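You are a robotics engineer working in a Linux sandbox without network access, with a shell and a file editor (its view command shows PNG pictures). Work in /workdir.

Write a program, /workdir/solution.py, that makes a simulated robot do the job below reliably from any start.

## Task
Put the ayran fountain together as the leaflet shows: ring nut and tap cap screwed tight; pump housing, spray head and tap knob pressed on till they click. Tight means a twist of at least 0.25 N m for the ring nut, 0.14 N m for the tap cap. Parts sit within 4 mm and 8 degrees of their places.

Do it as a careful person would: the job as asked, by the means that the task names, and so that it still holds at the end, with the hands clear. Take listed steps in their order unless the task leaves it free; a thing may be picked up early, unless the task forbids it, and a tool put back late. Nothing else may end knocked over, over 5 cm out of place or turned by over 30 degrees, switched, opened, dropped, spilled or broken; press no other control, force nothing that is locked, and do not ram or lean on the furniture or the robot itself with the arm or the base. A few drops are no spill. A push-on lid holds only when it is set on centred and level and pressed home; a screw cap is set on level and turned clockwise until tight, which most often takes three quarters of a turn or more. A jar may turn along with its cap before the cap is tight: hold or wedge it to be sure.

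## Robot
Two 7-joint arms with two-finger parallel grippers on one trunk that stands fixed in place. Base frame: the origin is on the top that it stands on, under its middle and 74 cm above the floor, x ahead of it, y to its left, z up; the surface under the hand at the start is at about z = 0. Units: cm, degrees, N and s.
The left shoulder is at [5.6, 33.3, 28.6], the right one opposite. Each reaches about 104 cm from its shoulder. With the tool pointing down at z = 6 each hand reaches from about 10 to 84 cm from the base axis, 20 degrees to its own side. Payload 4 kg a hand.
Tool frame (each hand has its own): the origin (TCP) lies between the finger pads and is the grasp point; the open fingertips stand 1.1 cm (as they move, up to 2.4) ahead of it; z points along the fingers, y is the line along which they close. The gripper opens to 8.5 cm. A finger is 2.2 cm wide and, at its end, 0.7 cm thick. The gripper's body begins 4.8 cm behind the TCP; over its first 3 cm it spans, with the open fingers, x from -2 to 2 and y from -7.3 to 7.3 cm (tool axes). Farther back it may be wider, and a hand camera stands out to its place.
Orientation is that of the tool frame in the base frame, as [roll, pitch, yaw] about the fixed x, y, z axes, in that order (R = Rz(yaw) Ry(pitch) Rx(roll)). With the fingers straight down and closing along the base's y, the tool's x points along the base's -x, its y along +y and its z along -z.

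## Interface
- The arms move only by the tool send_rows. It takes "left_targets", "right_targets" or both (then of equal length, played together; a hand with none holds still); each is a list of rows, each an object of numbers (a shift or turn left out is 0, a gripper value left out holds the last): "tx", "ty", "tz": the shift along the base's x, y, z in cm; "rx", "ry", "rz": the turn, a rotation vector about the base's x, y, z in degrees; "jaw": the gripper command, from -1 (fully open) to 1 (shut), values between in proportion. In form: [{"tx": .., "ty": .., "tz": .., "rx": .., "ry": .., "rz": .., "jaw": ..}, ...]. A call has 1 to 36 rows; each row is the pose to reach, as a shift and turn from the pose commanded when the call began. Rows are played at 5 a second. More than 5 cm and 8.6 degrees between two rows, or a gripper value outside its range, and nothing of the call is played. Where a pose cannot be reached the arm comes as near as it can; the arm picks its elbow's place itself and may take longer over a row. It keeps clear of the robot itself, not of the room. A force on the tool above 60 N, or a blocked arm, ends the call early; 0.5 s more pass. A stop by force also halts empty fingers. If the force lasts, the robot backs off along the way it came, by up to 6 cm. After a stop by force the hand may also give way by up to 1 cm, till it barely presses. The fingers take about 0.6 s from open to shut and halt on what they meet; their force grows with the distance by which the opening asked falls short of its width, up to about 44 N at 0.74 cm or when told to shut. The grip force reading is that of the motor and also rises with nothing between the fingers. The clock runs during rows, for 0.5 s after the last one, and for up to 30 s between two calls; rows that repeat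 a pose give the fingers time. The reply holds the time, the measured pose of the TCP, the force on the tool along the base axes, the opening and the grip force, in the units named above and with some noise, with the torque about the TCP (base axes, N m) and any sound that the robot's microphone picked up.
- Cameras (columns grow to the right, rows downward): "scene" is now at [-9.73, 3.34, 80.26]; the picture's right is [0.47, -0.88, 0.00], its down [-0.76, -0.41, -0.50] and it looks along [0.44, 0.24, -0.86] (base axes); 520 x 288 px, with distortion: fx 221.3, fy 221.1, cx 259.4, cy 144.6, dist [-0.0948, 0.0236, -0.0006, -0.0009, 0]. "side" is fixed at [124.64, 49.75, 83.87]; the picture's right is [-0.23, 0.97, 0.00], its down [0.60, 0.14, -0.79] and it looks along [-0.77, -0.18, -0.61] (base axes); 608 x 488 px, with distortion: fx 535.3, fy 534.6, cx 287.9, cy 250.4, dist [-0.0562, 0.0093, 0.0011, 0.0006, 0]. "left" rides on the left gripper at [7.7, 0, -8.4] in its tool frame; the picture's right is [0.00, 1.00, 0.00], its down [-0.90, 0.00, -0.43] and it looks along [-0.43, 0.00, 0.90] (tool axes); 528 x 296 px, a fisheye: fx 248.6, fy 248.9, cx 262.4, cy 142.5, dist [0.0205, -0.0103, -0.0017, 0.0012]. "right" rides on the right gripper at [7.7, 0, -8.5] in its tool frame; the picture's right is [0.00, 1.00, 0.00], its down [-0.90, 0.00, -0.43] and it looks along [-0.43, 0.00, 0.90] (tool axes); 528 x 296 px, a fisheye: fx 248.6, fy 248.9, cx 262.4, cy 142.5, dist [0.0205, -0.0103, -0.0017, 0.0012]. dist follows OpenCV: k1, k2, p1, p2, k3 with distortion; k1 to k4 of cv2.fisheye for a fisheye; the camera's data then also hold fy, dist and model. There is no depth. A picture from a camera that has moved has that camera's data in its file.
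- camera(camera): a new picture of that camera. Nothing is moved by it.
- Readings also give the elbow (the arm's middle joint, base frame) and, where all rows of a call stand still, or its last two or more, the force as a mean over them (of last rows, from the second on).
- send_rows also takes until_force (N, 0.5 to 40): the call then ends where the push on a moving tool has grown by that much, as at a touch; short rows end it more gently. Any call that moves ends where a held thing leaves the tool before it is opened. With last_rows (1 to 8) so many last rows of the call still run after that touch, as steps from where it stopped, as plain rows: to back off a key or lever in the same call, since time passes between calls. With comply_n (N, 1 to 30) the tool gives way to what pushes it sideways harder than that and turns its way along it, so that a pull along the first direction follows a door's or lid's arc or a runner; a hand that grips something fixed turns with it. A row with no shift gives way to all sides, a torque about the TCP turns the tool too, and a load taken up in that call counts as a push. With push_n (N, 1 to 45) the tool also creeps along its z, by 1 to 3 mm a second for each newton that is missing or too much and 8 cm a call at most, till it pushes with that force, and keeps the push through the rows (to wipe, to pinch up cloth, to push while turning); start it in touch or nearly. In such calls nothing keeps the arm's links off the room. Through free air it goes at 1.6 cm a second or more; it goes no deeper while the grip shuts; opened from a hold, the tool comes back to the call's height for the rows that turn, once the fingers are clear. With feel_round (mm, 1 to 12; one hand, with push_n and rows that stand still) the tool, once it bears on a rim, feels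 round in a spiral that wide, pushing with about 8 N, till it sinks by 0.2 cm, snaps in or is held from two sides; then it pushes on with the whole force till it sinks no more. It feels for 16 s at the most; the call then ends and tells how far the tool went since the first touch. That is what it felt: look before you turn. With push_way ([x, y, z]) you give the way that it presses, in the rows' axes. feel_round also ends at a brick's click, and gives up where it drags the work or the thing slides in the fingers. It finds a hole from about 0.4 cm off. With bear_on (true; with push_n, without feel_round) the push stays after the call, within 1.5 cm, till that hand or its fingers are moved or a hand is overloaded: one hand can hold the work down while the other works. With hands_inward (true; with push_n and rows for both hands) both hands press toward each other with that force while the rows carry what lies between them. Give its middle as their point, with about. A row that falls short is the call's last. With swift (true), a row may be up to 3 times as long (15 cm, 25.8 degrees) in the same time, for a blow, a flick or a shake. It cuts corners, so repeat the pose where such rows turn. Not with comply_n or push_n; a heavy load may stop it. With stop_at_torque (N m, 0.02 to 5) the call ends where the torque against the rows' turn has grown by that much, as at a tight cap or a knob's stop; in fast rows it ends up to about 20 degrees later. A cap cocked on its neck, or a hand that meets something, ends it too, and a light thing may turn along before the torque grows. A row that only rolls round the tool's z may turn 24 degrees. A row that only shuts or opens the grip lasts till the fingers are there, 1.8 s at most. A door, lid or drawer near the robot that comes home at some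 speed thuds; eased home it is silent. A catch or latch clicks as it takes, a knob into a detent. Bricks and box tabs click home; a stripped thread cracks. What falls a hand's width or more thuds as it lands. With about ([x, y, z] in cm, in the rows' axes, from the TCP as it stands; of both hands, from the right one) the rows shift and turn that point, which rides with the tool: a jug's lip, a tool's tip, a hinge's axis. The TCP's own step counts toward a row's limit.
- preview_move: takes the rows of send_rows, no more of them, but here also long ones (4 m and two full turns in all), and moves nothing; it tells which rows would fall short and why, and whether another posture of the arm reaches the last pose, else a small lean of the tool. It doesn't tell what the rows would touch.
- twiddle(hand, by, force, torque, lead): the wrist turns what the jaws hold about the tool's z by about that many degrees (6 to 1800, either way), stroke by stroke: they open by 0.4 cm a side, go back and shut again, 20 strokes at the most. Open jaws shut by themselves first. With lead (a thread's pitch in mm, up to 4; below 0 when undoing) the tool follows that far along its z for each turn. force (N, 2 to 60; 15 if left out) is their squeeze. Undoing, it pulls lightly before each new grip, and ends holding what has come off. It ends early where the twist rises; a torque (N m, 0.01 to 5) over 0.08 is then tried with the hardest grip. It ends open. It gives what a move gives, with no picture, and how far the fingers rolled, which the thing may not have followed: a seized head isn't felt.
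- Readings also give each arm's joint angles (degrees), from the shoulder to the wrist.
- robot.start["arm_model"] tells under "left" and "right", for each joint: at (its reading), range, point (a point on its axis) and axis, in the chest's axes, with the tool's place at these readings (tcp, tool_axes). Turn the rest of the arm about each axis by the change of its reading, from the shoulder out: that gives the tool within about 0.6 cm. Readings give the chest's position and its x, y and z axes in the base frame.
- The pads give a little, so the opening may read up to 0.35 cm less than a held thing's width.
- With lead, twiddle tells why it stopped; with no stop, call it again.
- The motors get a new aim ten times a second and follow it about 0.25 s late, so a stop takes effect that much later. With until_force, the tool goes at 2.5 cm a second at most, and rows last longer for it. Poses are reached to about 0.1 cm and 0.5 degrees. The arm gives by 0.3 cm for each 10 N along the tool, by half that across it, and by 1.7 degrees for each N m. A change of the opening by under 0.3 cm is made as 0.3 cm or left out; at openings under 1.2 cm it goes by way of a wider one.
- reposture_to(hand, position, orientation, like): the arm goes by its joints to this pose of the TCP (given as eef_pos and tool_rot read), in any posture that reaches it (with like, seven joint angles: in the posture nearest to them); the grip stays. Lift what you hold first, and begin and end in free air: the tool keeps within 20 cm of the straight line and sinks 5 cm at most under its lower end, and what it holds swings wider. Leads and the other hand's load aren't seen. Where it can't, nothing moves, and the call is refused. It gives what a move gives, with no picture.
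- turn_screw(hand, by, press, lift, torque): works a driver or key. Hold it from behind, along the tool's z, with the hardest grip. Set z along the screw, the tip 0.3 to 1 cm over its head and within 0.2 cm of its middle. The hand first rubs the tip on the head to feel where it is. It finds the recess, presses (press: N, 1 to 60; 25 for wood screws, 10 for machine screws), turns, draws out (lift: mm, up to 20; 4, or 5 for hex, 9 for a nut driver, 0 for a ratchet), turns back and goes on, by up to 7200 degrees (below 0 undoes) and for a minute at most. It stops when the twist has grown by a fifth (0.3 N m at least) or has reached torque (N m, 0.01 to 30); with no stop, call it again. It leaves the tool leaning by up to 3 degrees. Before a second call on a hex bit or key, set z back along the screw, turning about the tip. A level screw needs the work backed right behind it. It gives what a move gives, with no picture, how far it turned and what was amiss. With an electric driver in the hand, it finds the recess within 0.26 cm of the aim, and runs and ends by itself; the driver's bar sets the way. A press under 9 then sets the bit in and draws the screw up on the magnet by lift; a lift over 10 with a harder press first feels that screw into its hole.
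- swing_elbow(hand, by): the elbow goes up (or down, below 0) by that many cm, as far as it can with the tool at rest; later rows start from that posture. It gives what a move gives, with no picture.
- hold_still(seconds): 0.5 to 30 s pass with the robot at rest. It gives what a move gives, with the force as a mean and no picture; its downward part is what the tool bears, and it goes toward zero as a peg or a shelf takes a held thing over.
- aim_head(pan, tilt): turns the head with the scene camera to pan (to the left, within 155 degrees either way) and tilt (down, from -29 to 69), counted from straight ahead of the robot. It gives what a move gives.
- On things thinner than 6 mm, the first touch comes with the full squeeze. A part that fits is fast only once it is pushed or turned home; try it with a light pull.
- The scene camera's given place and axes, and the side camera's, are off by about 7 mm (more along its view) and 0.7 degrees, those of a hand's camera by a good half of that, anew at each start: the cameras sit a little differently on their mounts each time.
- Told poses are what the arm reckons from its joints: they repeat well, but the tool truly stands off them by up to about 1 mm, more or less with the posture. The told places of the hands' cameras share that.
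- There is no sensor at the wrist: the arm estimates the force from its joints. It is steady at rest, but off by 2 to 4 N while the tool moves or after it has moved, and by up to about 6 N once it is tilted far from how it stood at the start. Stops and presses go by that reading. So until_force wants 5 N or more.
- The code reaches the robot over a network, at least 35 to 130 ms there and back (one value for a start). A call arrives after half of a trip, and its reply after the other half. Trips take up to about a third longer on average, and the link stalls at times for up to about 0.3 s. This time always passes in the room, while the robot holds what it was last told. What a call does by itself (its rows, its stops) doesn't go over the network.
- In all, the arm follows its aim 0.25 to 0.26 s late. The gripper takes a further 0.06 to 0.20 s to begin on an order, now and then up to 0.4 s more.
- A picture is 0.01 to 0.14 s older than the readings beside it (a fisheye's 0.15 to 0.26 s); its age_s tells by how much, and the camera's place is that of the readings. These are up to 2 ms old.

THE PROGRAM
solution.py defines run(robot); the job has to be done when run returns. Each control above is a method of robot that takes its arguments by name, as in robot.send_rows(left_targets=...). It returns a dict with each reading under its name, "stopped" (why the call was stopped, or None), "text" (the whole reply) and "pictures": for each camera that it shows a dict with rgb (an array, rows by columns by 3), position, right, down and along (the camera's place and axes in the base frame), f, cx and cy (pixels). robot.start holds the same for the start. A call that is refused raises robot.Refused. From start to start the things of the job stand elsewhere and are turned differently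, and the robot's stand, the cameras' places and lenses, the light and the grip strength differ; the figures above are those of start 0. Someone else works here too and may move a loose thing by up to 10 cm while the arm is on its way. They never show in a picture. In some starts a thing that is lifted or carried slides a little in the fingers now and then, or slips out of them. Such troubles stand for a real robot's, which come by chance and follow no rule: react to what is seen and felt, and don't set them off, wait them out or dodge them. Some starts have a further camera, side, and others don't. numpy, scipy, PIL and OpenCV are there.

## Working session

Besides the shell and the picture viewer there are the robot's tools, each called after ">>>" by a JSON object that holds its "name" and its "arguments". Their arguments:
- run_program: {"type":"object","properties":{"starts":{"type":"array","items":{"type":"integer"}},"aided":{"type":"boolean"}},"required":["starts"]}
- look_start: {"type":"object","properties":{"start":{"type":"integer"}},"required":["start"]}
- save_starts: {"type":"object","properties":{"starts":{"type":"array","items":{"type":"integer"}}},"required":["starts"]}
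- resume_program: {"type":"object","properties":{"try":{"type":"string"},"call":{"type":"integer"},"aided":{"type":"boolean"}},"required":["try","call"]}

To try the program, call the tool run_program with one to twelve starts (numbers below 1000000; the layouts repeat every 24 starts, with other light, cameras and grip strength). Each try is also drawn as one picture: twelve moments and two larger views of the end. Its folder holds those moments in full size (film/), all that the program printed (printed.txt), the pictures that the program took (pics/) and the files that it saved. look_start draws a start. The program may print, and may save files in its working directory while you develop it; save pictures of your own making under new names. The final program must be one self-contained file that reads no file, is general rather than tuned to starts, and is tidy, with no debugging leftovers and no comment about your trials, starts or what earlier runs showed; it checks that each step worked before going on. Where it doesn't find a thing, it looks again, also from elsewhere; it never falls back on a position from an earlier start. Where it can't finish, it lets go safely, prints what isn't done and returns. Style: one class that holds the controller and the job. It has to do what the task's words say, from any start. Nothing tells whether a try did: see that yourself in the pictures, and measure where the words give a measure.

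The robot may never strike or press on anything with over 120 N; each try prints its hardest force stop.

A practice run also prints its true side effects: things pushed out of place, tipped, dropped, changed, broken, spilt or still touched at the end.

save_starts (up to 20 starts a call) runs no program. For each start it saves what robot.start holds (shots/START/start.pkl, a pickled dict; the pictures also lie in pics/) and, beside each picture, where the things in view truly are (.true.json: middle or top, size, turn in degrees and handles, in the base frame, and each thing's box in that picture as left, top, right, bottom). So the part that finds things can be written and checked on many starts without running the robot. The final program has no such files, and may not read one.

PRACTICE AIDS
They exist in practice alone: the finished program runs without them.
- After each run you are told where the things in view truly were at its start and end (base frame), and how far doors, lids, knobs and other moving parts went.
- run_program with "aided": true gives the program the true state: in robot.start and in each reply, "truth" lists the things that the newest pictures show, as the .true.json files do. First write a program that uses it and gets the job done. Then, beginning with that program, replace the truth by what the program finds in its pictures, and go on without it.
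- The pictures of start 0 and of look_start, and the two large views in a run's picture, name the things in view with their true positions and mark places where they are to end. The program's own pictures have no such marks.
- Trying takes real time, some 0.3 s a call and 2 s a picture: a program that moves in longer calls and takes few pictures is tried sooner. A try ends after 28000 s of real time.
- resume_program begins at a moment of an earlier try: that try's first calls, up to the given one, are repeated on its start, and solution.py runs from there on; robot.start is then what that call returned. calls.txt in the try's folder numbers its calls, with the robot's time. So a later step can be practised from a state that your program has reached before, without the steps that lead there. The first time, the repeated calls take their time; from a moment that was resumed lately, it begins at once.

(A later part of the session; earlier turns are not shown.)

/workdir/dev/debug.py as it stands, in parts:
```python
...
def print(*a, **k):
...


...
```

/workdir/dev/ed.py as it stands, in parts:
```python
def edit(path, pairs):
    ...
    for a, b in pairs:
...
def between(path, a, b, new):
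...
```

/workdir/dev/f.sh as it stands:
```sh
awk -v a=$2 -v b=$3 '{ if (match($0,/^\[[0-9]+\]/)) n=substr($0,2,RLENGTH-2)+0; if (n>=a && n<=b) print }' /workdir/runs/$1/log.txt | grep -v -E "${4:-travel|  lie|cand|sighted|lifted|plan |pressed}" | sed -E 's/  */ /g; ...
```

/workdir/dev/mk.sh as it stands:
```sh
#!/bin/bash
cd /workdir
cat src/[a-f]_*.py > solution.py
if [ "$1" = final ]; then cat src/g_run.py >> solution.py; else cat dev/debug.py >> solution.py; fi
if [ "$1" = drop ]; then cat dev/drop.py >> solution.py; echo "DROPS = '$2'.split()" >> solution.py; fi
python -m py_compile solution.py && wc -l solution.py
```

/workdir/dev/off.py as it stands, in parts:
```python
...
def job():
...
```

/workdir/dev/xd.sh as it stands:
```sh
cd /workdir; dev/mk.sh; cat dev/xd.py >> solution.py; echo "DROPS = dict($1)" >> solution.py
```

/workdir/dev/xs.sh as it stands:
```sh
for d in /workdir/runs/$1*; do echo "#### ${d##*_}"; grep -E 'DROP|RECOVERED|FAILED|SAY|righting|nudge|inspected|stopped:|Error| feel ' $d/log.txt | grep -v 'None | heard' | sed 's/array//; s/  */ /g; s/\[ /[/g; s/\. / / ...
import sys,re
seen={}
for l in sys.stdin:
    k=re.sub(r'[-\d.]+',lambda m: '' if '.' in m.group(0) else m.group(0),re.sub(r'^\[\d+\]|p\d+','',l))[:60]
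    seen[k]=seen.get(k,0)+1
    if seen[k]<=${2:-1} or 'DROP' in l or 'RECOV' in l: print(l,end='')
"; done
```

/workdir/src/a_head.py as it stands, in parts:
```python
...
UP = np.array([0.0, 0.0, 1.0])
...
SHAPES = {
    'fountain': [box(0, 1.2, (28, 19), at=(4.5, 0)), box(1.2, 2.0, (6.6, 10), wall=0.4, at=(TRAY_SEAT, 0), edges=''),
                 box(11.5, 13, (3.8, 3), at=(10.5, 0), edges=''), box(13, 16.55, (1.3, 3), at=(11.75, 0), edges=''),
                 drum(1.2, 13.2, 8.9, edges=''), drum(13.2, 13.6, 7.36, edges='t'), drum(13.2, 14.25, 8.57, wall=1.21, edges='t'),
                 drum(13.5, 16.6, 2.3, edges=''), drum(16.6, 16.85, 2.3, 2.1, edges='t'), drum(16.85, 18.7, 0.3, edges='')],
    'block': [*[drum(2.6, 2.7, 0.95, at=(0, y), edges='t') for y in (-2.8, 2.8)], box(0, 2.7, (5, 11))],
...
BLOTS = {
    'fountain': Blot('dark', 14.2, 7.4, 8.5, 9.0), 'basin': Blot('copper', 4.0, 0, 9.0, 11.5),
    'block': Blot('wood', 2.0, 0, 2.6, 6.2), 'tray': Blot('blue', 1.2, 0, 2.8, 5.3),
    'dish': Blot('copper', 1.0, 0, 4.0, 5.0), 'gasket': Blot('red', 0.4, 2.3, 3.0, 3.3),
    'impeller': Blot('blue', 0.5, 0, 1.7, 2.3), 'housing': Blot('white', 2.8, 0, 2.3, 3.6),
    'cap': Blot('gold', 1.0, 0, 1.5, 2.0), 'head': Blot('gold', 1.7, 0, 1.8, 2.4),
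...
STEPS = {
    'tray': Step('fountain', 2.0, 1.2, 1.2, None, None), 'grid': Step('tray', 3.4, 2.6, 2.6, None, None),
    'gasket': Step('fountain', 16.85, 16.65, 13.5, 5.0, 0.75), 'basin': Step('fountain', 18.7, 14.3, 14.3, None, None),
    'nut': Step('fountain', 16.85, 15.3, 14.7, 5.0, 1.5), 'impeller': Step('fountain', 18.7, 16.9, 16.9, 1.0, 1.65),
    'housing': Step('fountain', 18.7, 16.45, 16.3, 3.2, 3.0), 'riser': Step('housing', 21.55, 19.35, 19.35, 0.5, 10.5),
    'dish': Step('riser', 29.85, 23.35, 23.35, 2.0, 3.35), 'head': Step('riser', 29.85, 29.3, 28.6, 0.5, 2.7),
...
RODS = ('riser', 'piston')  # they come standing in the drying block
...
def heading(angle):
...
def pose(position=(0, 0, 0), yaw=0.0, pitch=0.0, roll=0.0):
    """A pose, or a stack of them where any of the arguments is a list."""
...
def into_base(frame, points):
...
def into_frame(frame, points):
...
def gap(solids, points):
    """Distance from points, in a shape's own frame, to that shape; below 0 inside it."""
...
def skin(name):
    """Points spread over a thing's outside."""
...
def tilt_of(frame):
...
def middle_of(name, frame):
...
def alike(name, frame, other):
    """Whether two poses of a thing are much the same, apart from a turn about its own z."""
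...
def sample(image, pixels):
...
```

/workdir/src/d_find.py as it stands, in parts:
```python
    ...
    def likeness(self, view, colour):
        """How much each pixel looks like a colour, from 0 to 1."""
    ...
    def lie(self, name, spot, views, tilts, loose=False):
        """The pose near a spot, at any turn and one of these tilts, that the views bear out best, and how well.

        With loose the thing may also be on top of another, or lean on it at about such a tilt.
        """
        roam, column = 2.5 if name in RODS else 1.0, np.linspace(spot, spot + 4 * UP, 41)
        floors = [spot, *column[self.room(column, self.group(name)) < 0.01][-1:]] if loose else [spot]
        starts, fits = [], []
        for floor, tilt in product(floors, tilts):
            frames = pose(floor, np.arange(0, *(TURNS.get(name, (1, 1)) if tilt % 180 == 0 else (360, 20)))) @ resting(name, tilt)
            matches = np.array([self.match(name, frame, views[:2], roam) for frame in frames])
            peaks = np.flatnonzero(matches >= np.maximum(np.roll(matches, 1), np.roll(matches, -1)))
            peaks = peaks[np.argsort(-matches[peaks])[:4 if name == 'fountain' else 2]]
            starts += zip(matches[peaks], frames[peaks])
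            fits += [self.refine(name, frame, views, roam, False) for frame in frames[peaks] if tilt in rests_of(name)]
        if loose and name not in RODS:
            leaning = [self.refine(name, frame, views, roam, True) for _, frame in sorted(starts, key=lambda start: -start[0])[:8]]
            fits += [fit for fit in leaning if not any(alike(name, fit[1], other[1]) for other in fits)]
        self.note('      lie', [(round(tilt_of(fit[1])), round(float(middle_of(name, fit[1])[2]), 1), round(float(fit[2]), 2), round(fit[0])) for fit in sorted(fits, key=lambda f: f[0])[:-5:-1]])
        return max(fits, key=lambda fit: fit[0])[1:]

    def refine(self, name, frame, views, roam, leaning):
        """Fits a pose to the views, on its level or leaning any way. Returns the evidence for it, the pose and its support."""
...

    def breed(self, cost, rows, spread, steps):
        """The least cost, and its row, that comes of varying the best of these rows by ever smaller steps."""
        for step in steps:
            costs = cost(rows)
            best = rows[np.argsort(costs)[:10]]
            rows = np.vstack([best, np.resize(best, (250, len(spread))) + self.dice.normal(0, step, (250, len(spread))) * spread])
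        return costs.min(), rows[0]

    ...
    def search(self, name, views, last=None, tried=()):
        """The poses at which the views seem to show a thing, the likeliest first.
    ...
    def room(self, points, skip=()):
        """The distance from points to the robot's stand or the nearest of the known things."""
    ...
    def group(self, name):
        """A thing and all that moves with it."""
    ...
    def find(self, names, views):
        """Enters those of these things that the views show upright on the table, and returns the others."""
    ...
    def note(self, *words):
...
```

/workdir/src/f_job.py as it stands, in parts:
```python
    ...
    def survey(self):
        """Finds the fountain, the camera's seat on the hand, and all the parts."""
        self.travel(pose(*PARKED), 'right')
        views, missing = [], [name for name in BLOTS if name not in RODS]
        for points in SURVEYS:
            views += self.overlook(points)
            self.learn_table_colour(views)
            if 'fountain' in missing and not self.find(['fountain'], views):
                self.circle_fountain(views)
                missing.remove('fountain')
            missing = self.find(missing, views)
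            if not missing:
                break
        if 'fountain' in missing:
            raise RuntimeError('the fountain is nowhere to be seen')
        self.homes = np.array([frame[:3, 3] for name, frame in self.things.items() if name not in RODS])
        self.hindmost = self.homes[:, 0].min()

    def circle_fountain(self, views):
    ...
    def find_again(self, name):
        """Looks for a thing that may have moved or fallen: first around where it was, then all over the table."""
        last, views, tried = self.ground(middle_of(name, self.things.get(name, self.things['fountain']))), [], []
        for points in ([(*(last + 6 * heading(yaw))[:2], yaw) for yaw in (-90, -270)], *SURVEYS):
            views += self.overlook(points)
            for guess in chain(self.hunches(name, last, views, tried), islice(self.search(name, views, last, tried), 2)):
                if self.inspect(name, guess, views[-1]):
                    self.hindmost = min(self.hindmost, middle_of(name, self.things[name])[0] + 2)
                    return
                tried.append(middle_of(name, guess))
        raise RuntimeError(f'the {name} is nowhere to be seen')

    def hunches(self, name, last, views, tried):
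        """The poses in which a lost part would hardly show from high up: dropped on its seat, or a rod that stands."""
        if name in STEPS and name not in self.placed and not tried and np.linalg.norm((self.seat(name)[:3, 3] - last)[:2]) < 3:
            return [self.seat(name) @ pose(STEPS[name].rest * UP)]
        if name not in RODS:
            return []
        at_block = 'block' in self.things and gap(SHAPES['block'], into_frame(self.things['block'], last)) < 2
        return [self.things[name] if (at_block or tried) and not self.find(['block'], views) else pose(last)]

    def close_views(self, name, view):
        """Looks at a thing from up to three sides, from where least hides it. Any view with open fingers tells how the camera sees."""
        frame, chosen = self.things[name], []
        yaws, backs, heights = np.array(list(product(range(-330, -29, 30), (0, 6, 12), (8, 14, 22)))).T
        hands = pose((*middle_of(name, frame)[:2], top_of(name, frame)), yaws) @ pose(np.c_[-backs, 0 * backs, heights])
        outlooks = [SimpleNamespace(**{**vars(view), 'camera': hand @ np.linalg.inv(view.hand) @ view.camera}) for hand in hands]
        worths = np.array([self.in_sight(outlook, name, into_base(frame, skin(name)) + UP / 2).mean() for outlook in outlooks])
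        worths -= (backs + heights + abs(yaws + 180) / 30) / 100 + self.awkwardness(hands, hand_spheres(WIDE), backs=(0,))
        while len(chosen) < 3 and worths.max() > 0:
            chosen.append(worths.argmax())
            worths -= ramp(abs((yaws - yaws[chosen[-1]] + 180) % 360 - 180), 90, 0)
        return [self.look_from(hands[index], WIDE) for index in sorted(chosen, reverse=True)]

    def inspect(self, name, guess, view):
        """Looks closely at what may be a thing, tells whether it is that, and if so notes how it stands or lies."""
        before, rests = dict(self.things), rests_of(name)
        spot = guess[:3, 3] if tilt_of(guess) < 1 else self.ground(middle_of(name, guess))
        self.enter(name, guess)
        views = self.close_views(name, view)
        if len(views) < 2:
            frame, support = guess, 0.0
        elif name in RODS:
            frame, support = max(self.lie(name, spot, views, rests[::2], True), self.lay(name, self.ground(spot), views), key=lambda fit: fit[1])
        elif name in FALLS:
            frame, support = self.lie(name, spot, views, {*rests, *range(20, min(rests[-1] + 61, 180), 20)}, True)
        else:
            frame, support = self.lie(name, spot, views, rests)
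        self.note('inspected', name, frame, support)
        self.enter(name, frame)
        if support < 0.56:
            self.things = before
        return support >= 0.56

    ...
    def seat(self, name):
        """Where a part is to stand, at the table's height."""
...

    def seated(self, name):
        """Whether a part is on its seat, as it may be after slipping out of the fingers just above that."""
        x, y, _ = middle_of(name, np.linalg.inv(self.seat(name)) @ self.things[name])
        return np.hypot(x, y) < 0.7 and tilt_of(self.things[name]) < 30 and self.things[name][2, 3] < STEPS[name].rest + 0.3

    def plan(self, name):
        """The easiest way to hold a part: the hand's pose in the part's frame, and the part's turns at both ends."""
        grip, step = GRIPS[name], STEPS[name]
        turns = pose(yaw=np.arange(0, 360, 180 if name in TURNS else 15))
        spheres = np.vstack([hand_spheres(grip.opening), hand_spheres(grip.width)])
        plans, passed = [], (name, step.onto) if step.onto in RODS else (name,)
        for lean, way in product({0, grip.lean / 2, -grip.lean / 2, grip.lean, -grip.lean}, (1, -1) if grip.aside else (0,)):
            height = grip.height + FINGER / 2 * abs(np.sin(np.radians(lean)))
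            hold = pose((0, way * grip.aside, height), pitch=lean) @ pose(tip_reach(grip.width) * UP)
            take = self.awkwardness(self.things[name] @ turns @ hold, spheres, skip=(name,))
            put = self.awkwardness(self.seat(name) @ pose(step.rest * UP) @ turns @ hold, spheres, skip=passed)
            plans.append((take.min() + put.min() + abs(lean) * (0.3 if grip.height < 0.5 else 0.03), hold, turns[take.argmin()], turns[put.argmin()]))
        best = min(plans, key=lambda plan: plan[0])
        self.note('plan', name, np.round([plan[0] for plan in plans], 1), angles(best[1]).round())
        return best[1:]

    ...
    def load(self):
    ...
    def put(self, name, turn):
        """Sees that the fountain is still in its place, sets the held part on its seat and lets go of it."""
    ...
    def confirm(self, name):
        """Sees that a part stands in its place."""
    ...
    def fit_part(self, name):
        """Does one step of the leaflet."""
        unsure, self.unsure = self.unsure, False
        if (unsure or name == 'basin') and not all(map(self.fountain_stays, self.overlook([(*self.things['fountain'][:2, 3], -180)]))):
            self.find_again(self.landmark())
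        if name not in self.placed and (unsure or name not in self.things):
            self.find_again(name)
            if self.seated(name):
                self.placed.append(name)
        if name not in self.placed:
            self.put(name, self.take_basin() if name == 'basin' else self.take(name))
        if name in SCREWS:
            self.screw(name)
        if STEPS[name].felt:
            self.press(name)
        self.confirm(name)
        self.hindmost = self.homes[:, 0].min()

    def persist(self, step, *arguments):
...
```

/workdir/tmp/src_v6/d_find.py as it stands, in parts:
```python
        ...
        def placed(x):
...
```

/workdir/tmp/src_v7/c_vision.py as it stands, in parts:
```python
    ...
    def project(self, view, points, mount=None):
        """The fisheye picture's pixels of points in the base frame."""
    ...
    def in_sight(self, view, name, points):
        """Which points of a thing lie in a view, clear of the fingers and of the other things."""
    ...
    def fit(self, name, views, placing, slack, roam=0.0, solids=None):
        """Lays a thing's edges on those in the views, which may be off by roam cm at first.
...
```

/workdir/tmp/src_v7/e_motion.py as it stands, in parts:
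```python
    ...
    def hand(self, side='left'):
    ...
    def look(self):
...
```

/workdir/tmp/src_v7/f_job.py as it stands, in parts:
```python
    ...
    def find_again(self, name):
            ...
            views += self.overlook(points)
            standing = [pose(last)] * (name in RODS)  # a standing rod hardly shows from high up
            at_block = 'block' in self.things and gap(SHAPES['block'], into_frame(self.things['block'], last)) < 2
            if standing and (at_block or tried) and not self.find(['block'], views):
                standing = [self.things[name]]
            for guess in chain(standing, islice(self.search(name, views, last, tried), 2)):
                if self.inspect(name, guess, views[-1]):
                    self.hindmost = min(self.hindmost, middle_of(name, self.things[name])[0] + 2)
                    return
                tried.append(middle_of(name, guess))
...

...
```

```bash
cd /workdir/dev && python - <<'E'
from ed import *
edit('d_find.py', [
('''            leaning = [self.refine(name, frame, views, roam, True) for _, frame in sorted(starts, key=lambda start: -start[0])[:8]]
            fits += [fit for fit in leaning if not any(alike(name, fit[1], other[1]) for other in fits)]
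''','''            level = [fit[1] for fit in fits]
            for _, start in sorted(starts, key=lambda start: -start[0])[:8]:
                evidence, frame, support = self.refine(name, start, views, roam, True)
                fits.append((evidence, next((other for other in level if alike(name, frame, other)), frame), support))
'''),
('''    def breed(self''','''    def plausible(self, name, frame, views):
        """Whether a part in this pose is clear of the other things and has its own colour in the views."""
        points = into_base(frame, skin(name))
        tints = [sample(cv2.dilate(self.likeness(view, BLOTS[name].colour), np.ones((5, 5))), self.project(view, points)[None])[0]
                 [self.in_sight(view, name, points)] for view in views]
        return self.room(points, (name,)).min() > -0.5 and np.concatenate([*tints, [0]]).mean() > 0.4

    def breed(self'''),
])
between('f_job.py', '    def hunches(', '    def close_views(', '')
between('f_job.py', '    def seated(', '    def plan(', '''    def fell_on_seat(self, name):
        """Whether a part that has slipped out of the fingers over its seat has landed on that."""
        expected = self.seat(name) @ pose(STEPS[name].rest * UP)
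        if name not in self.things or np.linalg.norm((self.things[name] - expected)[:2, 3]) > 3:
            return False
        self.things[name] = expected
        views = self.close_views(name)
        _, seen, support = self.refine(name, expected, views, 0.3, leaning=name == 'gasket')
        self.note('on seat', name, (seen - expected)[:3, 3].round(2), round(tilt_of(seen)), round(support, 2))
        return support > 0.56 and np.linalg.norm((seen - expected)[:2, 3]) < 0.5 and self.plausible(name, seen, views)

''')
edit('f_job.py', [
('''            for guess in chain(self.hunches(name, last, views, tried), islice(self.search(name, views, last, tried), 2)):
                if self.inspect(name, guess, views[-1]):
''','''            standing = [pose(last)] * (name in RODS)  # a standing rod hardly shows from high up
            at_block = 'block' in self.things and gap(SHAPES['block'], into_frame(self.things['block'], last)) < 2
            if standing and (at_block or tried) and not self.find(['block'], views):
                standing = [self.things[name]]
            for guess in chain(standing, islice(self.search(name, views, last, tried), 2)):
                if self.inspect(name, guess):
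'''),
('''    def close_views(self, name, view):
        """Looks at a thing from up to three sides, from where least hides it. Any view with open fingers tells how the camera sees."""
        frame, chosen = self.things[name], []
''','''    def close_views(self, name):
        """Looks at a thing from up to three sides, from where least hides it."""
        frame, view, chosen = self.things[name], self.look(), []
'''),
("def inspect(self, name, guess, view):", "def inspect(self, name, guess):"),
("views = self.close_views(name, view)", "views = self.close_views(name)"),
('''range(20, min(rests[-1] + 61, 180), 20)}, True)
''','''range(20, min(rests[-1] + 61, 180), 20)}, True)
            support *= self.plausible(name, frame, views)
'''),
('''        if name not in self.placed and (unsure or name not in self.things):
            self.find_again(name)
            if self.seated(name):
                self.placed.append(name)
        if name not in self.placed:
            self.put(''','''        if unsure and name not in self.placed and self.fell_on_seat(name):
            self.placed.append(name)
        if name not in self.placed:
            if unsure or name not in self.things:
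                self.find_again(name)
            self.put('''),
])
E
export OMP_NUM_THREADS=1 OPENBLAS_NUM_THREADS=1; timeout 570 python tint.py > ../tmp/tint2.txt 2>&1; grep TRUE ../tmp/tint2.txt | awk '{split($12,a,"/"); d=a[1]-a[2]; if (d>8||d<-8) print}' ; echo; grep TRUE ../tmp/tint.txt | awk '{split($12,a,"/"); d=a[1]-a[2]; if (d>8||d<-8) print}'
```

```text
TRUE  gasket    sup 0.92 (was 0.82) tint 1.00 pen 9.50 tilt 0/180 037_start286 p103 [50.5 36.8  0.4]
TRUE  knob      sup 0.87 (was 0.85) tint 0.81 pen 0.22 tilt 80/90 041_start312 p471 [30.  27.6 16. ]
TRUE  knob      sup 0.84 (was 0.82) tint 0.97 pen -0.05 tilt 29/0 041_start312 p492 [39.8 25.5 23.4]
TRUE  grid      sup 0.74 (was 0.71) tint 0.80 pen -0.43 tilt 166/0 041_start313 p60 [38.1 25.2  1.9]
TRUE  gasket    sup 0.95 (was 0.89) tint 1.00 pen 0.72 tilt 0/180 041_start313 p87 [31.7 38.4  0.4]
TRUE  gasket    sup 0.87 (was 0.87) tint 1.00 pen 0.53 tilt 5/174 041_start313 p100 [24.1 25.3 16.4]

TRUE  gasket    sup 0.82 (was 0.82) tint 1.00 pen 9.50 tilt 0/180 037_start286 p103 [50.5 36.8  0.4]
TRUE  head      sup 0.67 (was 0.67) tint 0.97 pen 0.00 tilt 31/4 041_start312 p344 [25.  26.4 31.1]
TRUE  knob      sup 0.87 (was 0.85) tint 0.81 pen 0.22 tilt 80/90 041_start312 p471 [30.  27.6 16. ]
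TRUE  knob      sup 0.84 (was 0.82) tint 0.97 pen -0.05 tilt 29/0 041_start312 p492 [39.8 25.5 23.4]
TRUE  grid      sup 0.74 (was 0.71) tint 0.80 pen -0.43 tilt 166/0 041_start313 p60 [38.1 25.2  1.9]
TRUE  gasket    sup 0.89 (was 0.89) tint 1.00 pen 0.72 tilt 0/180 041_start313 p87 [31.7 38.4  0.4]
TRUE  gasket    sup 0.87 (was 0.87) tint 1.00 pen 0.53 tilt 5/174 041_start313 p100 [24.1 25.3 16.4]
TRUE  impeller  sup 0.66 (was 0.90) tint 1.00 pen -0.18 tilt 0/180 041_start313 p259 [28.  30.6 17. ]
```

```bash
cd /workdir && ls -l --time-style=full-iso runs/041_start312/p001* runs/041_start312/log.txt runs/041_start313/log.txt runs/040_start300/p001* runs/040_start311/log.txt | awk '{print $7,$9}'; dev/xd.sh "grid='s', gasket='s', nut='b', housing='b', riser='b', head='sb', piston='sb', cap='bs', knob='s'"
```

```text
22:07:42.636229213 runs/040_start300/p001_survey.pkl
22:33:36.009068646 runs/040_start311/log.txt
00:01:50.271951437 runs/041_start312/log.txt
22:46:48.395027458 runs/041_start312/p001_survey.pkl
23:33:21.796028163 runs/041_start313/log.txt
1542 solution.py
```

>>> {"name": "run_program", "arguments": {"starts": [314,315], "aided": true}}

```text
start 314: the program ran to its end; ended at 2552 s after 1227 calls; force stops 0; side effects: fountain head on the floor; picture: runs/042_start314/film.png
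truly, at the start (base frame, cm): ayran fountain middle [31.5, 24.7, 9.4], turned 85.0 degrees; drip tray middle [49.1, 46.3, 1.1], turned 93.0 degrees; drip grid middle [50.1, 57.6, 1.0], turned 78.0 degrees; basin gasket middle [37.1, 42.3, 0.4], turned 110.0 degrees; copper basin middle [33.1, -2.5, 3.0], turned 81.0 degrees; impeller middle [41.6, 64.7, 0.9], turned 83.0 degrees; riser tube middle [24.6, 43.5, 5.8], turned 64.0 degrees; froth dish middle [28.3, 62.7, 1.7], turned 96.0 degrees; tap piston middle [27.1, 48.6, 4.6], turned 64.0 degrees; ring nut middle [39.2, 55.1, 0.8], turned 115.0 degrees; pump housing middle [37.9, 71.9, 2.6], turned 94.0 degrees; spray head middle [27.4, 76.5, 1.4], turned 67.0 degrees; tap cap middle [50.7, 66.5, 0.8], turned 89.0 degrees; tap knob middle [46.8, 75.4, 1.2], turned 125.0 degrees; drying block middle [25.9, 46.1, 1.4], turned 64.0 degrees; leaflet middle [5.0, 67.8, 13.3], turned 88.0 degrees
truly, at the end (base frame, cm):

start 315: the program ran to its end; ended at 390 s after 205 calls; force stops 0; side effects: none; picture: runs/042_start315/film.png
truly, at the start (base frame, cm): ayran fountain middle [34.4, 27.6, 9.4], turned 88.0 degrees; drip tray middle [50.4, 46.4, 1.1], turned 80.0 degrees; drip grid middle [48.4, 60.0, 1.0], turned 120.0 degrees; basin gasket middle [40.7, 43.1, 0.4], turned 100.0 degrees; copper basin middle [32.1, -4.7, 3.0], turned 99.0 degrees; impeller middle [39.8, 60.6, 0.9], turned 102.0 degrees; riser tube middle [29.7, 44.7, 5.8], turned 106.0 degrees; froth dish middle [25.4, 62.9, 1.7], turned 86.0 degrees; tap piston middle [28.2, 50.1, 4.6], turned 106.0 degrees; ring nut middle [38.8, 53.1, 0.8], turned 93.0 degrees; pump housing middle [35.2, 71.8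, 2.6], turned 94.0 degrees; spray head middle [25.4, 76.2, 1.4], turned 123.0 degrees; tap cap middle [50.5, 70.3, 0.8], turned 81.0 degrees; tap knob middle [43.8, 68.0, 1.2], turned 97.0 degrees; leaflet middle [3.8, 61.2, 13.3], turned 91.0 degrees; drying block middle [29.0, 47.4, 1.4], turned 106.0 degrees
truly, at the end (base frame, cm): ayran fountain middle [34.4, 27.6, 9.4], turned 88.0 degrees; drip tray middle [44.6, 27.2, 2.3], turned 88.0 degrees; drip grid middle [44.4, 27.1, 3.6], turned 88.0 degrees; basin gasket middle [29.9, 28.0, 16.0], turned 55.0 degrees; copper basin middle [32.1, -4.7, 3.0], turned 99.0 degrees; impeller middle [39.8, 60.6, 0.9], turned 102.0 degrees; riser tube middle [29.7, 44.7, 5.8], turned 106.0 degrees; froth dish middle [25.4, 62.9, 1.7], turned 86.0 degrees; tap piston middle [28.2, 50.1, 4.6], turned 106.0 degrees; ring nut middle [38.8, 53.1, 0.8], turned 93.0 degrees; pump housing middle [35.2, 71.8, 2.6], turned 94.0 degrees; spray head middle [25.4, 76.2, 1.4], turned 123.0 degrees; tap cap middle [50.5, 70.3, 0.8], turned 81.0 degrees; tap knob middle [43.8, 68.0, 1.2], turned 97.0 degrees; drying block middle [29.0, 47.4, 1.4], turned 106.0 degrees
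```

```bash
cd /workdir && sed -i "s/inspected|stopped:/inspected|on seat|stopped:/" dev/xs.sh && dev/xs.sh 042 2 | cut -c1-160; dev/f.sh 042_start315 138 205 "travel|zzz" | head -50
```

```text
#### start314
RECOVERED tray (([50.1, 46.3, 7.9]), 4.0, 0)
RECOVERED grid (([52.2, 57.1, 7.5]), -13.0, 0)
DROP grid s (([41.8, 23.8, 2.6]), -6.0, 0) rel [14.8 0 2.6]
[85] SAY grid: dropped
[96] on seat grid [0.12 -0.09 0 ] 0 0.8
RECOVERED gasket (([37 , 42.3, 8 ]), 18.0, 0)
DROP gasket s (([27.1, 25.1, 15.8]), 36.0, 2) rel [0.1 0 15.8]
[118] SAY gasket: dropped
[129] on seat gasket [0.08 -0 -0.54] 3 0.91
RECOVERED basin (([30.33324148, -2.07762694, 1.9 ]), -9.0, 0)
RECOVERED nut (([39.1, 55.2, 8.1]), 25.0, 0)
DROP nut b (([26.6, 30.5, 14.7]), -28.0, 0) rel [-0.9 5.4 14.7]
[199] SAY nut: dropped
[218] insp nut p76 s0.86 tilt 0 at [26.49 30.42 14.7 ] true [26.6, 30.5, 15.5] 0
RECOVERED nut (([26.5, 29.8, 22.7]), -28.0, 0)
[246] twiddle stopped: the twist at the wrist rose to the torque asked for | heard None
RECOVERED impeller (([41.7, 64.8, 8 ]), -7.0, 0)
[266] send_rows stopped: stopped in row 12 (left hand): the held thing left the tool; the commanded pose is now the measured one | heard thud
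[266] SAY impeller: it slipped out of the fingers
[285] insp impeller p96 s0.97 tilt 180 at [41.87 44.15 0 ] true [41.9, 44.2, 0.9] 180
[285] righting impeller 180 cost 8.1 least 7.0 (103, 0.4, 5, ([0.]), array([43., 44., 3., -163., -33., 0.]), array([42., 63., 3., -60., 43., -0.]))
[327] insp impeller p105 s0.73 tilt 103 at [41.27 64.26 0 ] true [41.3, 64.3, 1.8] 103
[327] righting impeller 103 cost 2.9 least 1.2 (20, 0.4, 5, ([0.1]), array([41., 65., 3., -60., -36., 0.]), array([43., 64., 3., -30., 47., -0.]))
[370] insp impeller p114 s0.88 tilt 0 at [41.92 64.52 -0 ] true [42.0, 64.6, 0.9] 0
RECOVERED impeller (([42 , 64.5, 8 ]), -150.0, 0)
RECOVERED housing (([37.9, 71.8, 8 ]), 4.0, 0)
DROP housing b (([30.4, 30.3, 14.2]), -112.0, 90) rel [2.9 5.5 14.2]
[419] SAY housing: dropped
[440] insp housing p136 s0.83 tilt 90 at [30.39 30.23 0 ] true [30.4, 30.3, 17.4] 90
[440] righting housing 90 cost 4.7 least 3.0 (20, 1.5, 20, ([1.3]), array([30., 30., 18., -116., -14., 16.]), array([37., 73., 3., -240., 55., 0.]))
[480] insp housing p145 s0.90 tilt 0 at [37.62 71.53 0 ] true [37.6, 71.6, 2.6] 0
RECOVERED housing (([37.6, 71.6, 8 ]), -151.0, 0)
[507] send_rows stopped: stopped in row 7 (left hand): the force on the tool changed by as much as was asked; the commanded pose now lies on the row's
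RECOVERED riser (([25.8, 44.9, 8.2]), -26.0, 0)
DROP riser b (([30 , 31.1, 14.7]), -169.0, 0) rel [2.4 6.2 14.7]
[533] SAY riser: dropped
[552] insp riser p167 s0.79 tilt 0 at [29.98 31.07 14.7 ] true [30.0, 31.1, 20.0] 0
RECOVERED riser (([30 , 31.1, 22.7]), -169.0, 1)
RECOVERED dish (([28.3, 62.7, 8 ]), 6.0, 0)
RECOVERED head (([27.4, 76.6, 8 ]), -23.0, 0)
DROP head s (([26.8, 24.7, 28.9]), -100.0, 19) rel [-0.2 -0.4 28.9]
[629] SAY head: dropped
[640] on seat head [-0.26 -0.47 0 ] 0 0.58
[655] insp head p201 s0.00 tilt 51 at [47.16 23.01 0 ] true [26.8, 24.7, 31.0] 19
[686] insp head p210 s0.00 tilt 0 at [26.5 24.13 14.7 ] true [26.8, 24.7, 31.0] 19
[695] insp head p214 s0.00 tilt 153 at [27.65 24.49 0 ] true [26.8, 24.7, 31.0] 19
[715] insp head p222 s0.00 tilt 180 at [26.49 24.1 0 ] true [26.8, 24.7, 31.0] 19
[722] insp head p225 s0.00 tilt 90 at [19.27 16.55 0 ] true [26.8, 24.7, 31.0] 19
[722] SAY head: the head is nowhere to be seen
[736] on seat head [-0.27 -0.48 0 ] 0 0.6
[777] insp head p243 s0.00 tilt 156 at [27.06 23.82 0 ] true [26.8, 24.7, 31.0] 19
[780] insp head p245 s0.00 tilt 0 at [28.15 23.95 14.7 ] true [26.8, 24.7, 31.0] 19
[801] insp head p254 s0.00 tilt 90 at [26.09 23.89 0 ] true [26.8, 24.7, 31.0] 19
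[808] SAY head: the head is nowhere to be seen
[859] insp head p273 s0.00 tilt 180 at [26.44 24.22 0 ] true [26.8, 24.7, 31.0] 19
[869] insp head p277 s0.00 tilt 153 at [27.29 24.27 0 ] true [26.8, 24.7, 31.0] 19
[952] insp head p307 s0.00 tilt 152 at [27.66 24.43 0 ] true [26.8, 24.7, 31.0] 19
[974] insp head p316 s0.00 tilt 0 at [26.4 24.2 14.7] true [26.8, 24.7, 31.0] 19
[981] insp head p319 s0.00 tilt 90 at [19 16.7 0 ] true [26.8, 24.7, 31.0] 19
FAILED fit head (([26.8, 24.7, 28.9]), -100.0, 19)
[1001] insp piston p326 s0.94 tilt 0 at [27.08 48.54 0.5 ] true [27.1, 48.6, 4.6] 0
RECOVERED piston (([27.1, 48.5, 8.5]), -26.0, 0)
DROP piston s (([41.5, 24 , 19.6]), -73.0, 4) rel [14.5 0.2 19.6]
[1019] SAY piston: dropped
[1032] on seat piston [-0.1 0.08 0 ] 0 0.52
[1046] insp piston p344 s0.32 tilt 0 at [42.98 27.06 0 ] true [41.5, 24.0, 23.8] 4
[1058] insp piston p348 s0.43 tilt 0 at [44.21 27.22 0 ] true [42.1, 35.5, 1.4] 104
[1064] insp piston p351 s0.56 tilt 90 at [13.64 50.56 0 ] true [42.1, 35.5, 1.4] 104
[1064] righting piston 90 cost 2.3 least 1.7 (0, 7.2, 13, ([1.]), array([14., 54., 3., -97., -32., 0.]), array([40., 71., 8., -30., 58., -0.]))
[1069] SAY piston: the fingers did not close on it
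[1084] insp piston p357 s0.59 tilt 90 at [11.16 50.29 0 ] true [42.1, 35.5, 1.4] 104
[1084] righting piston 90 cost 1.3 least 0.9 (0, 7.2, 9, ([0.4]), array([12., 54., 3., -99., -36., 0.]), array([29., 75., 8., -30., 54., -0.]))
[1087] SAY piston: the fingers met something on their way to it
[1102] righting piston 90 cost 1.1 least 0.7 (0, 7.2, 5, ([0.3]), array([11., 54., 3., -100., -40., 0.]), array([29., 75., 8., -30., 50., -0.]))
[1105] SAY piston: the fingers met something on their way to it
[1166] insp piston p387 s0.22 tilt 0 at [27.08 48.53 0.5 ] true [42.1, 35.5, 1.4] 104
[1209] insp piston p406 s0.23 tilt 0 at [27.09 48.54 0.5 ] true [42.1, 35.5, 1.4] 104
[1225] SAY piston: the piston is nowhere to be seen
FAILED fit piston (([42.1, 35.5, -0.6]), -84.0, 104)
#### start315
RECOVERED tray (([51.4, 46.1, 7.9]), -9.0, 0)
RECOVERED grid (([50.1, 61.1, 7.5]), 30.0, 0)
DROP grid s (([44.4, 27.1, 2.6]), -2.0, 0) rel [14.5 -0.2 2.6]
[89] SAY grid: dropped
[100] on seat grid [-0.23 -0.11 0 ] 0 0.82
RECOVERED gasket (([40.6, 43.1, 8 ]), 10.0, 0)
DROP gasket s (([29.9, 28 , 14.2]), -33.0, 24) rel [-0 0.2 14.2]
[125] SAY gasket: dropped
[138] on seat gasket [0.01 0.11 -0.89] 23 0.92
[160] SAY gasket: it would not go home
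[176] send_rows stopped: stopped in row 2 (left hand): the held thing left the tool; the commanded pose is now the measured one | heard None
[176] SAY gasket: it slipped out of the fingers
[203] SAY gasket: it would not go home
FAILED fit gasket (([29.9, 28 , 14.1]), -35.0, 24)
[138] on seat gasket [0.01 0.11 -0.89] 23 0.92
[140] pressed gasket 7 2.65 5.04
[141] pressed gasket 12 2.61 5.04
[145] pressed gasket 7 1.18 5.08
[146] pressed gasket 14 1.12 5.04
[149] pressed gasket 7 2.61 5.04
[150] pressed gasket 20 2.6 4.96
[154] pressed gasket 7 1.44 5.0
[155] pressed gasket 30 1.14 5.17
[158] pressed gasket 7 2.66 5.04
[159] pressed gasket 40 2.58 5.0
[160] SAY gasket: it would not go home
[162] ==== gasket t=280.7
[164] sighted fountain p49 sup 0.87 shift [0. 0.02] err [-0.01 0.04 0. ] yaw 0.3
[166] pressed gasket 7 2.28 5.0
[167] pressed gasket 12 1.21 5.04
[170] pressed gasket 7 2.59 5.04
[171] pressed gasket 14 2.61 5.04
[175] pressed gasket 7 1.19 5.04
[176] send_rows stopped: (left hand): the held thing left the tool;  | heard None
[176] SAY gasket: it slipped out of the fingers
[178] ==== gasket t=321.1
[180] sighted fountain p50 sup 0.86 shift [0. 0.01] err [-0.01 0.03 0. ] yaw 0.3
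[183] pressed gasket 7 1.2 5.04
[184] pressed gasket 12 1.23 4.96
[187] pressed gasket 7 2.63 5.04
[188] pressed gasket 14 2.56 5.04
[192] pressed gasket 7 1.21 5.04
[193] pressed gasket 20 1.17 5.08
[196] pressed gasket 7 2.66 5.04
[197] pressed gasket 30 2.57 4.96
[201] pressed gasket 7 1.23 5.0
[202] pressed gasket 40 1.1 5.21
[203] SAY gasket: it would not go home
FAILED fit gasket (([29.9, 28. , 14.1]), -35.0, 24)
END 389.6 205
```

```bash
cd /workdir && dev/f.sh 042_start314 1032 1166 "travel|  lie|zzz" | head -70; cd dev; cat sr.py | head -40
```

```text
[1032] on seat piston [-0.1 0.08 0. ] 0 0.52
[1046] inspected piston p344 support 0.32 tilt 0 at [42.98 27.06 0. ] true [41.5, 24.0, 23.8] 4
[1046] cand piston [40.4 22.4] 0.42 0.22
[1046] cand piston [41.2 25.6] 0.41 0.17
[1046] cand piston [49.2 21.6] 0.16 0.01
[1046] cand piston [12.8 48.4] 0.14 0.3
[1046] cand piston [34. 40.8] 0.14 0.0
[1046] cand piston [48. 34.] 0.12 -0.0
[1046] cand piston [38.8 10.8] 0.11 -0.0
[1046] cand piston [44.4 36.4] 0.11 -0.0
[1046] cand piston [60. -7.6] 0.11 0.15
[1046] cand piston [57.6 -8.8] 0.1 0.11
[1055] MOVED spray head [26.8, 24.7, 31.0] [26.5, 96.5, 1.9] 68
[1055] send_rows stopped: None | heard thud, thud, thud
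[1056] MOVED spray head [26.5, 96.5, 1.9] [-44.2, 193.8, -72.6] 174
[1056] reposture_to stopped: None | heard thud, thud, thud, thud
[1058] inspected piston p348 support 0.43 tilt 0 at [44.21 27.22 0. ] true [42.1, 35.5, 1.4] 104
[1064] inspected piston p351 support 0.56 tilt 90 at [13.64 50.56 0. ] true [42.1, 35.5, 1.4] 104
[1064] righting piston 90 cost 2.3 least 1.7 (0, 7.2, 13, ([1.]), array([14., 54., 3., -97., -32., 0.]), array([40., 71., 8., -30., 58., -0.]))
[1069] SAY piston: the fingers did not close on it
[1071] ==== piston t=2234.5
[1073] sighted basin p352 sup 0.71 shift [-0.05 -0.02] err [-0.08 -0.05 0. ] yaw -0.0
[1084] inspected piston p357 support 0.59 tilt 90 at [11.16 50.29 0. ] true [42.1, 35.5, 1.4] 104
[1084] righting piston 90 cost 1.3 least 0.9 (0, 7.2, 9, ([0.4]), array([12., 54., 3., -99., -36., 0.]), array([29., 75., 8., -30., 54., -0.]))
[1087] SAY piston: the fingers met something on their way to it
[1089] ==== piston t=2274.0
[1091] sighted basin p358 sup 0.73 shift [-0.02 -0. ] err [-0.05 -0.03 0. ] yaw 0.2
[1102] inspected piston p363 support 0.57 tilt 90 at [9.76 50.28 0. ] true [42.1, 35.5, 1.4] 104
[1102] righting piston 90 cost 1.1 least 0.7 (0, 7.2, 5, ([0.3]), array([11., 54., 3., -100., -40., 0.]), array([29., 75., 8., -30., 50., -0.]))
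[1105] SAY piston: the fingers met something on their way to it
[1107] ==== piston t=2312.2
[1109] sighted basin p364 sup 0.69 shift [-0.03 -0. ] err [-0.07 -0.03 0. ] yaw 0.4
[1120] inspected piston p369 support 0.55 tilt 90 at [8.73 50.01 0. ] true [42.1, 35.5, 1.4] 104
[1120] cand piston [5.2 46.8] 0.54 0.13
[1120] cand piston [8. 55.6] 0.48 0.44
[1120] cand piston [10.8 18. ] 0.23 0.38
[1128] inspected piston p373 support 0.47 tilt 90 at [8.78 50.08 0. ] true [42.1, 35.5, 1.4] 104
[1128] cand piston [0. 46.4] 0.21 0.55
[1128] cand piston [3.6 24.8] 0.19 0.02
[1128] cand piston [6.8 24.8] 0.19 0.05
[1128] cand piston [28.4 56.4] 0.15 0.0
[1128] cand piston [34.8 38. ] 0.14 0.03
[1128] cand piston [16.4 44.8] 0.12 0.0
[1128] cand piston [18.4 46.8] 0.12 0.12
[1131] inspected piston p375 support 0.00 tilt 90 at [0.32 45.68 0. ] true [42.1, 35.5, 1.4] 104
[1158] sighted block p383 sup 0.79 shift [0. 0.01] err [-0.09 -0.09 0. ] yaw -0.1
[1158] whiteness [0.2884171 0.48731008]
[1158] found block [25.8 46. ] err [-0.09 -0.09 0. ] yaw -0.1
[1166] inspected piston p387 support 0.22 tilt 0 at [27.08 48.53 0.5 ] true [42.1, 35.5, 1.4] 104
[1166] cand piston [6.8 47.2] 0.56 0.5
[1166] cand piston [8. 56.] 0.49 0.5
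[1166] cand piston [9.6 64.8] 0.37 0.46
[1166] cand piston [11.2 79.2] 0.31 0.33
from off import *
from multiprocessing import Pool
def groups():
    G=[]
    for run in sorted(glob.glob('/workdir/runs/'+sys.argv[1])):
        prev=None; seen=set()
        for f in sorted(glob.glob(run+'/p*_riser.pkl')+glob.glob(run+'/p*_piston.pkl')):
            p=pickle.load(open(f,'rb')); n=f.split('_')[-1][:-4]; t=p['truth'].get(NAMES[n]); k=int(f.split('/')[-1][1:4])
            hi=abs(p['tcp'][2]-36)<.3
            if hi and prev and prev[0]==k-1 and abs(abs(p['tcp'][1]-prev[1][1])-12)<.5 and t and t['tilt']>10 and t['centre'][2]>0:
                key=tuple(np.round(t['centre']))
                if key not in seen: G.append((run.split('/')[-1],n,k,np.array(t['centre']),t['tilt'],(np.array(p['tcp'])+prev[1])/2*[1,1,0]))
                seen.add(key)
            prev=(k,p['tcp']) if hi else None
    return G
def one(g):
    run,n,k,c,tt,last=g; j=job(); vs=[v for q in (k-1,k) for v in load(j,f'{run}/p{q:03d}_')]; d=vs[-1].d
    j.things=dict(d['things']); j.table=d['table']; j.placed=d['placed']; j.hindmost=np.array(d['homes'])[:,0].min(); L=[]; j.note=lambda *w: L.append(w) if 'cand' in w[0] else 0
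    rank='MISS'
    for i,F in enumerate(islice(j.search(n,vs,last),4)):
        if np.linalg.norm((middle_of(n,F)-c)[:2])<2: rank=f'{i} tilt {tilt_of(F):.0f}'; break
    near=[(float(w[3]),float(w[4])) for w in L if np.linalg.norm(w[2]-c[:2])<5]
    return f"{run[:3]}/{run[-3:]} p{k} {n} {tt} at {c[:2].round()} d{np.linalg.norm((c-last)[:2]):.0f} -> {rank} {near[:1]} others {[(float(w[3]),float(w[4])) for w in L if np.linalg.norm(w[2]-c[:2])>=5][:2] if rank[0]!='0' else ''}"
if __name__=='__main__':
    with Pool(2) as p:
        for r in p.map(one,groups(),1): print(re.sub(r'(\.\d\d)\d+',r'\1',r) if (re:=__import__('re')) else r)
```

```bash
cd /workdir/dev && cat > seat.py <<'E'
from ins import *
for run in sorted(glob.glob('/workdir/runs/04[12]*')):
    log=open(run+'/log.txt').read(); run=run.split('/')[-1]
    for n in re.findall(r'DROP (\w+) s ',log):
        tr=re.search(r'DROP %s s .*'%n,log).group(0)
        j=job(); V=load(j,f'{run}/p*_{n}')
        # first close views after the drop
        c=np.array(re.search(r'array\(\[([^\]]*)\]',tr).group(1).split(','),float)
        idx=[i for i,v in enumerate(V) if n in v.d['things'] and v.d['width']>8 and np.linalg.norm((v.d['things'][n][:3,3]-c)[:2])<.8 and abs(v.d['things'][n][2,3]-STEPS[n].rest)<.01 and abs(v.hand[2,3]-36)>.25]
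        vs=[V[i] for i in idx if i<idx[0]+3]
        d=vs[0].d; j.things=dict(d['things']); j.table=d['table']; j.placed=d['placed']; E=j.things[n]
        o=[]
        for lean in (False,True):
            ev,F,s=j.refine(n,E,vs,0.5,lean); o.append(f"ev {ev:4.0f} s {s:.2f} t {tilt_of(F):2.0f} d {(F-E)[:3,3].round(2)} {j.plausible(n,F,vs)}")
        print(run[-3:],f'{n:8s}',len(vs),' | '.join(o),'| true',tr.split('),')[-1])
E
python seat.py
```

```text
312 tray     3 ev  256 s 0.92 t  0 d [ 0.01 -0.07  0.  ] True | ev  241 s 0.92 t  1 d [-0.02 -0.08  0.02] True | true  -5.0, 0) rel [14.7 -0.   1.2]
312 grid     3 ev  103 s 0.88 t  0 d [ 0.19 -0.1   0.  ] True | ev   98 s 0.89 t  0 d [ 0.19 -0.1   0.05] True | true  -5.0, 0) rel [14.9 -0.1  2.6]
312 gasket   3 ev   89 s 0.57 t  0 d [ 0.35 -0.    0.  ] True | ev  200 s 0.90 t  4 d [ 0.12  0.01 -0.56] True | true  -207.0, 4) rel [ 0.1  0.  15.7]
312 nut      3 ev  218 s 0.86 t  0 d [0.02 0.04 0.  ] True | ev  163 s 0.87 t  0 d [0.03 0.03 0.1 ] True | true  66.0, 0) rel [-0.   0.  15.3]
312 impeller 3 ev   85 s 0.72 t  0 d [0.07 0.03 0.  ] True | ev   96 s 0.77 t  1 d [0.08 0.02 0.12] True | true  -184.0, 0) rel [-0.   0.  16.9]
312 housing  3 ev  293 s 0.92 t  0 d [0.04 0.05 0.  ] True | ev  267 s 0.91 t  0 d [0.02 0.05 0.1 ] True | true  -10.0, 0) rel [-0.   0.  16.4]
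312 riser    3 ev  108 s 0.82 t  0 d [ 0.02 -0.01  0.  ] True | ev   96 s 0.80 t  0 d [ 0.   -0.01  0.14] True | true  -33.0, 0) rel [-0.   0.  19.4]
312 dish     3 ev  413 s 0.87 t  0 d [ 0.01 -0.02  0.  ] True | ev  357 s 0.89 t  0 d [ 0.02 -0.02  0.15] True | true  -76.0, 0) rel [-0.   0.  23.4]
312 head     3 ev   27 s 0.49 t  0 d [-0.05 -0.22  0.  ] True | ev  135 s 0.88 t  3 d [-0.   -0.1   0.42] True | true  -168.0, 4) rel [-0.  -0.1 29.4]
312 knob     3 ev   58 s 0.77 t  0 d [-0.02 -0.04  0.  ] True | ev   44 s 0.83 t  4 d [-0.12 -0.01 -0.04] True | true  56.0, 0) rel [14.6  0.2 22. ]
313 grid     3 ev   69 s 0.71 t  0 d [ 0.06 -0.01 -0.  ] True | ev   63 s 0.71 t  0 d [ 0.03 -0.01  0.03] True | true  2.0, 0) rel [14.7 -0.1  2.6]
313 gasket   3 ev   45 s 0.48 t  0 d [ 0.08 -0.1   0.  ] True | ev  178 s 0.87 t  5 d [ 0.01 -0.05 -0.61] True | true  -172.0, 174) rel [-0.1  0.  15.5]Traceback (most recent call last):
  File "/workdir/dev/seat.py", line 11, in <module>
    d=vs[0].d; j.things=dict(d['things']); j.table=d['table']; j.placed=d['placed']; E=j.things[n]
      ~~^^^
IndexError: list index out of range
```

```bash
cd /workdir/dev && sed -i 's/        d=vs\[0\].d; j.things/        if not vs: continue\n        d=vs[0].d; j.things/' seat.py && python seat.py | tail -8
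```

```text
313 grid     3 ev   69 s 0.71 t  0 d [ 0.06 -0.01 -0.  ] True | ev   63 s 0.71 t  0 d [ 0.03 -0.01  0.03] True | true  2.0, 0) rel [14.7 -0.1  2.6]
313 gasket   3 ev   45 s 0.48 t  0 d [ 0.08 -0.1   0.  ] True | ev  178 s 0.87 t  5 d [ 0.01 -0.05 -0.61] True | true  -172.0, 174) rel [-0.1  0.  15.5]
313 impeller 3 ev   89 s 0.72 t  0 d [0.09 0.01 0.  ] True | ev  107 s 0.79 t  1 d [0.09 0.02 0.13] True | true  -47.0, 0) rel [ 0.   0.  16.9]
314 grid     3 ev   93 s 0.80 t  0 d [ 0.12 -0.09  0.  ] True | ev   95 s 0.83 t  0 d [ 0.11 -0.08  0.07] True | true  -6.0, 0) rel [14.8  0.   2.6]
314 gasket   3 ev   87 s 0.56 t  0 d [ 0.32 -0.03  0.  ] True | ev  210 s 0.91 t  3 d [ 0.08 -0.   -0.54] True | true  36.0, 2) rel [ 0.1  0.  15.8]
314 head     3 ev   58 s 0.59 t  0 d [-0.26 -0.47  0.  ] True | ev  148 s 0.91 t 18 d [ 0.   -0.08  0.58] True | true  -100.0, 19) rel [-0.2 -0.4 28.9]
315 grid     3 ev   96 s 0.82 t  0 d [-0.23 -0.11  0.  ] True | ev   87 s 0.82 t  1 d [-0.22 -0.11 -0.02] True | true  -2.0, 0) rel [14.5 -0.2  2.6]
315 gasket   3 ev   45 s 0.48 t  0 d [0.11 0.51 0.  ] True | ev  223 s 0.93 t 23 d [ 0.01  0.11 -0.89] True | true  -33.0, 24) rel [-0.   0.2 14.2]
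```

```bash
cd /workdir/dev && python - <<'E'
from ed import *
between('f_job.py', '    def fell_on_seat(', '    def plan(', '''    def found_on_seat(self, name):
        """Whether a part that slipped out of the fingers over its seat has landed there. Unless it is cocked it counts as set on."""
        expected = self.seat(name) @ pose(STEPS[name].rest * UP)
        if name not in self.things or np.linalg.norm((self.things[name] - expected)[:2, 3]) > 3:
            return False
        self.things[name] = expected
        views = self.close_views(name)
        _, seen, support = self.refine(name, expected, views, 0.5, leaning=True)
        self.note('on seat', name, (seen - expected)[:3, 3].round(2), round(tilt_of(seen)), round(support, 2))
        if support < 0.56 or not self.plausible(name, seen, views):
            return False
        if tilt_of(seen) < 7 and np.linalg.norm((middle_of(name, seen) - expected[:3, 3])[:2]) < 0.3:
            self.placed.append(name)
        else:
            self.things[name] = seen
        return True

''')
edit('f_job.py', [
('''        if unsure and name not in self.placed and self.fell_on_seat(name):
            self.placed.append(name)
        if name not in self.placed:
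            if unsure or name not in self.things:
                self.find_again(name)
            self.put(''','''        if name not in self.placed and (unsure or name not in self.things) and not self.found_on_seat(name):
            self.find_again(name)
        if name not in self.placed:
            self.put('''),
('''        self.confirm(name)
        self.hindmost = self.homes[:, 0].min()
''','''        self.confirm(name)
'''),
('''        unsure, self.unsure = self.unsure, False
''','''        unsure, self.unsure, self.hindmost = self.unsure, False, self.homes[:, 0].min()
'''),
('''        self.homes = np.array([frame[:3, 3] for name, frame in self.things.items() if name not in RODS])
        self.hindmost = self.homes[:, 0].min()
''','''        self.homes = np.array([frame[:3, 3] for name, frame in self.things.items() if name not in RODS])
'''),
('''        if name in RODS:
            aims = [0] * (tilt == rests[1])''','''        if name in RODS and tilt > 20:
            aims = [0] * (tilt == rests[1])'''),
])
E
grep -n "aims = " ../src/f_job.py
python - <<'E'
s=open('/workdir/dev/xd.py').read()
s=s.replace("        else:\n            f =","        elif how == 'c': goal = pose(0.45 * heading(rng.uniform(0, 360))) @ seat @ pose((STEPS[n].entry + 1.0) * UP)\n        else:\n            f =")
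open('/workdir/dev/xd.py','w').write(s)
E
./xd.sh "gasket='cc', nut='c', housing='c', head='c', piston='s', cap='bs', knob='s'"
```

```text
303:            aims = [0] * (tilt == rests[1]) + [rests[1]] * (may_shift or tilt != rests[1])
305:            aims = [aim for aim in (20, *rests) if -15 < tilt - aim < 112 and (may_shift or aim < max(tilt - 25, 21))]
1544 solution.py
```

```bash
cd /workdir/dev && python - <<'E'
from ed import *
edit('f_job.py', [
('''        if name in RODS and tilt > 20:
            aims = [0] * (tilt == rests[1]) + [rests[1]] * (may_shift or tilt != rests[1])
''','''        if name in RODS:
            aims = [0] if tilt < 30 else [0] * (tilt == rests[1]) + [rests[1]] * (may_shift or tilt != rests[1])
'''),
])
E
./xd.sh "gasket='cc', nut='c', housing='c', head='c', piston='s', cap='bs', knob='s'"
```

```text
1544 solution.py
```

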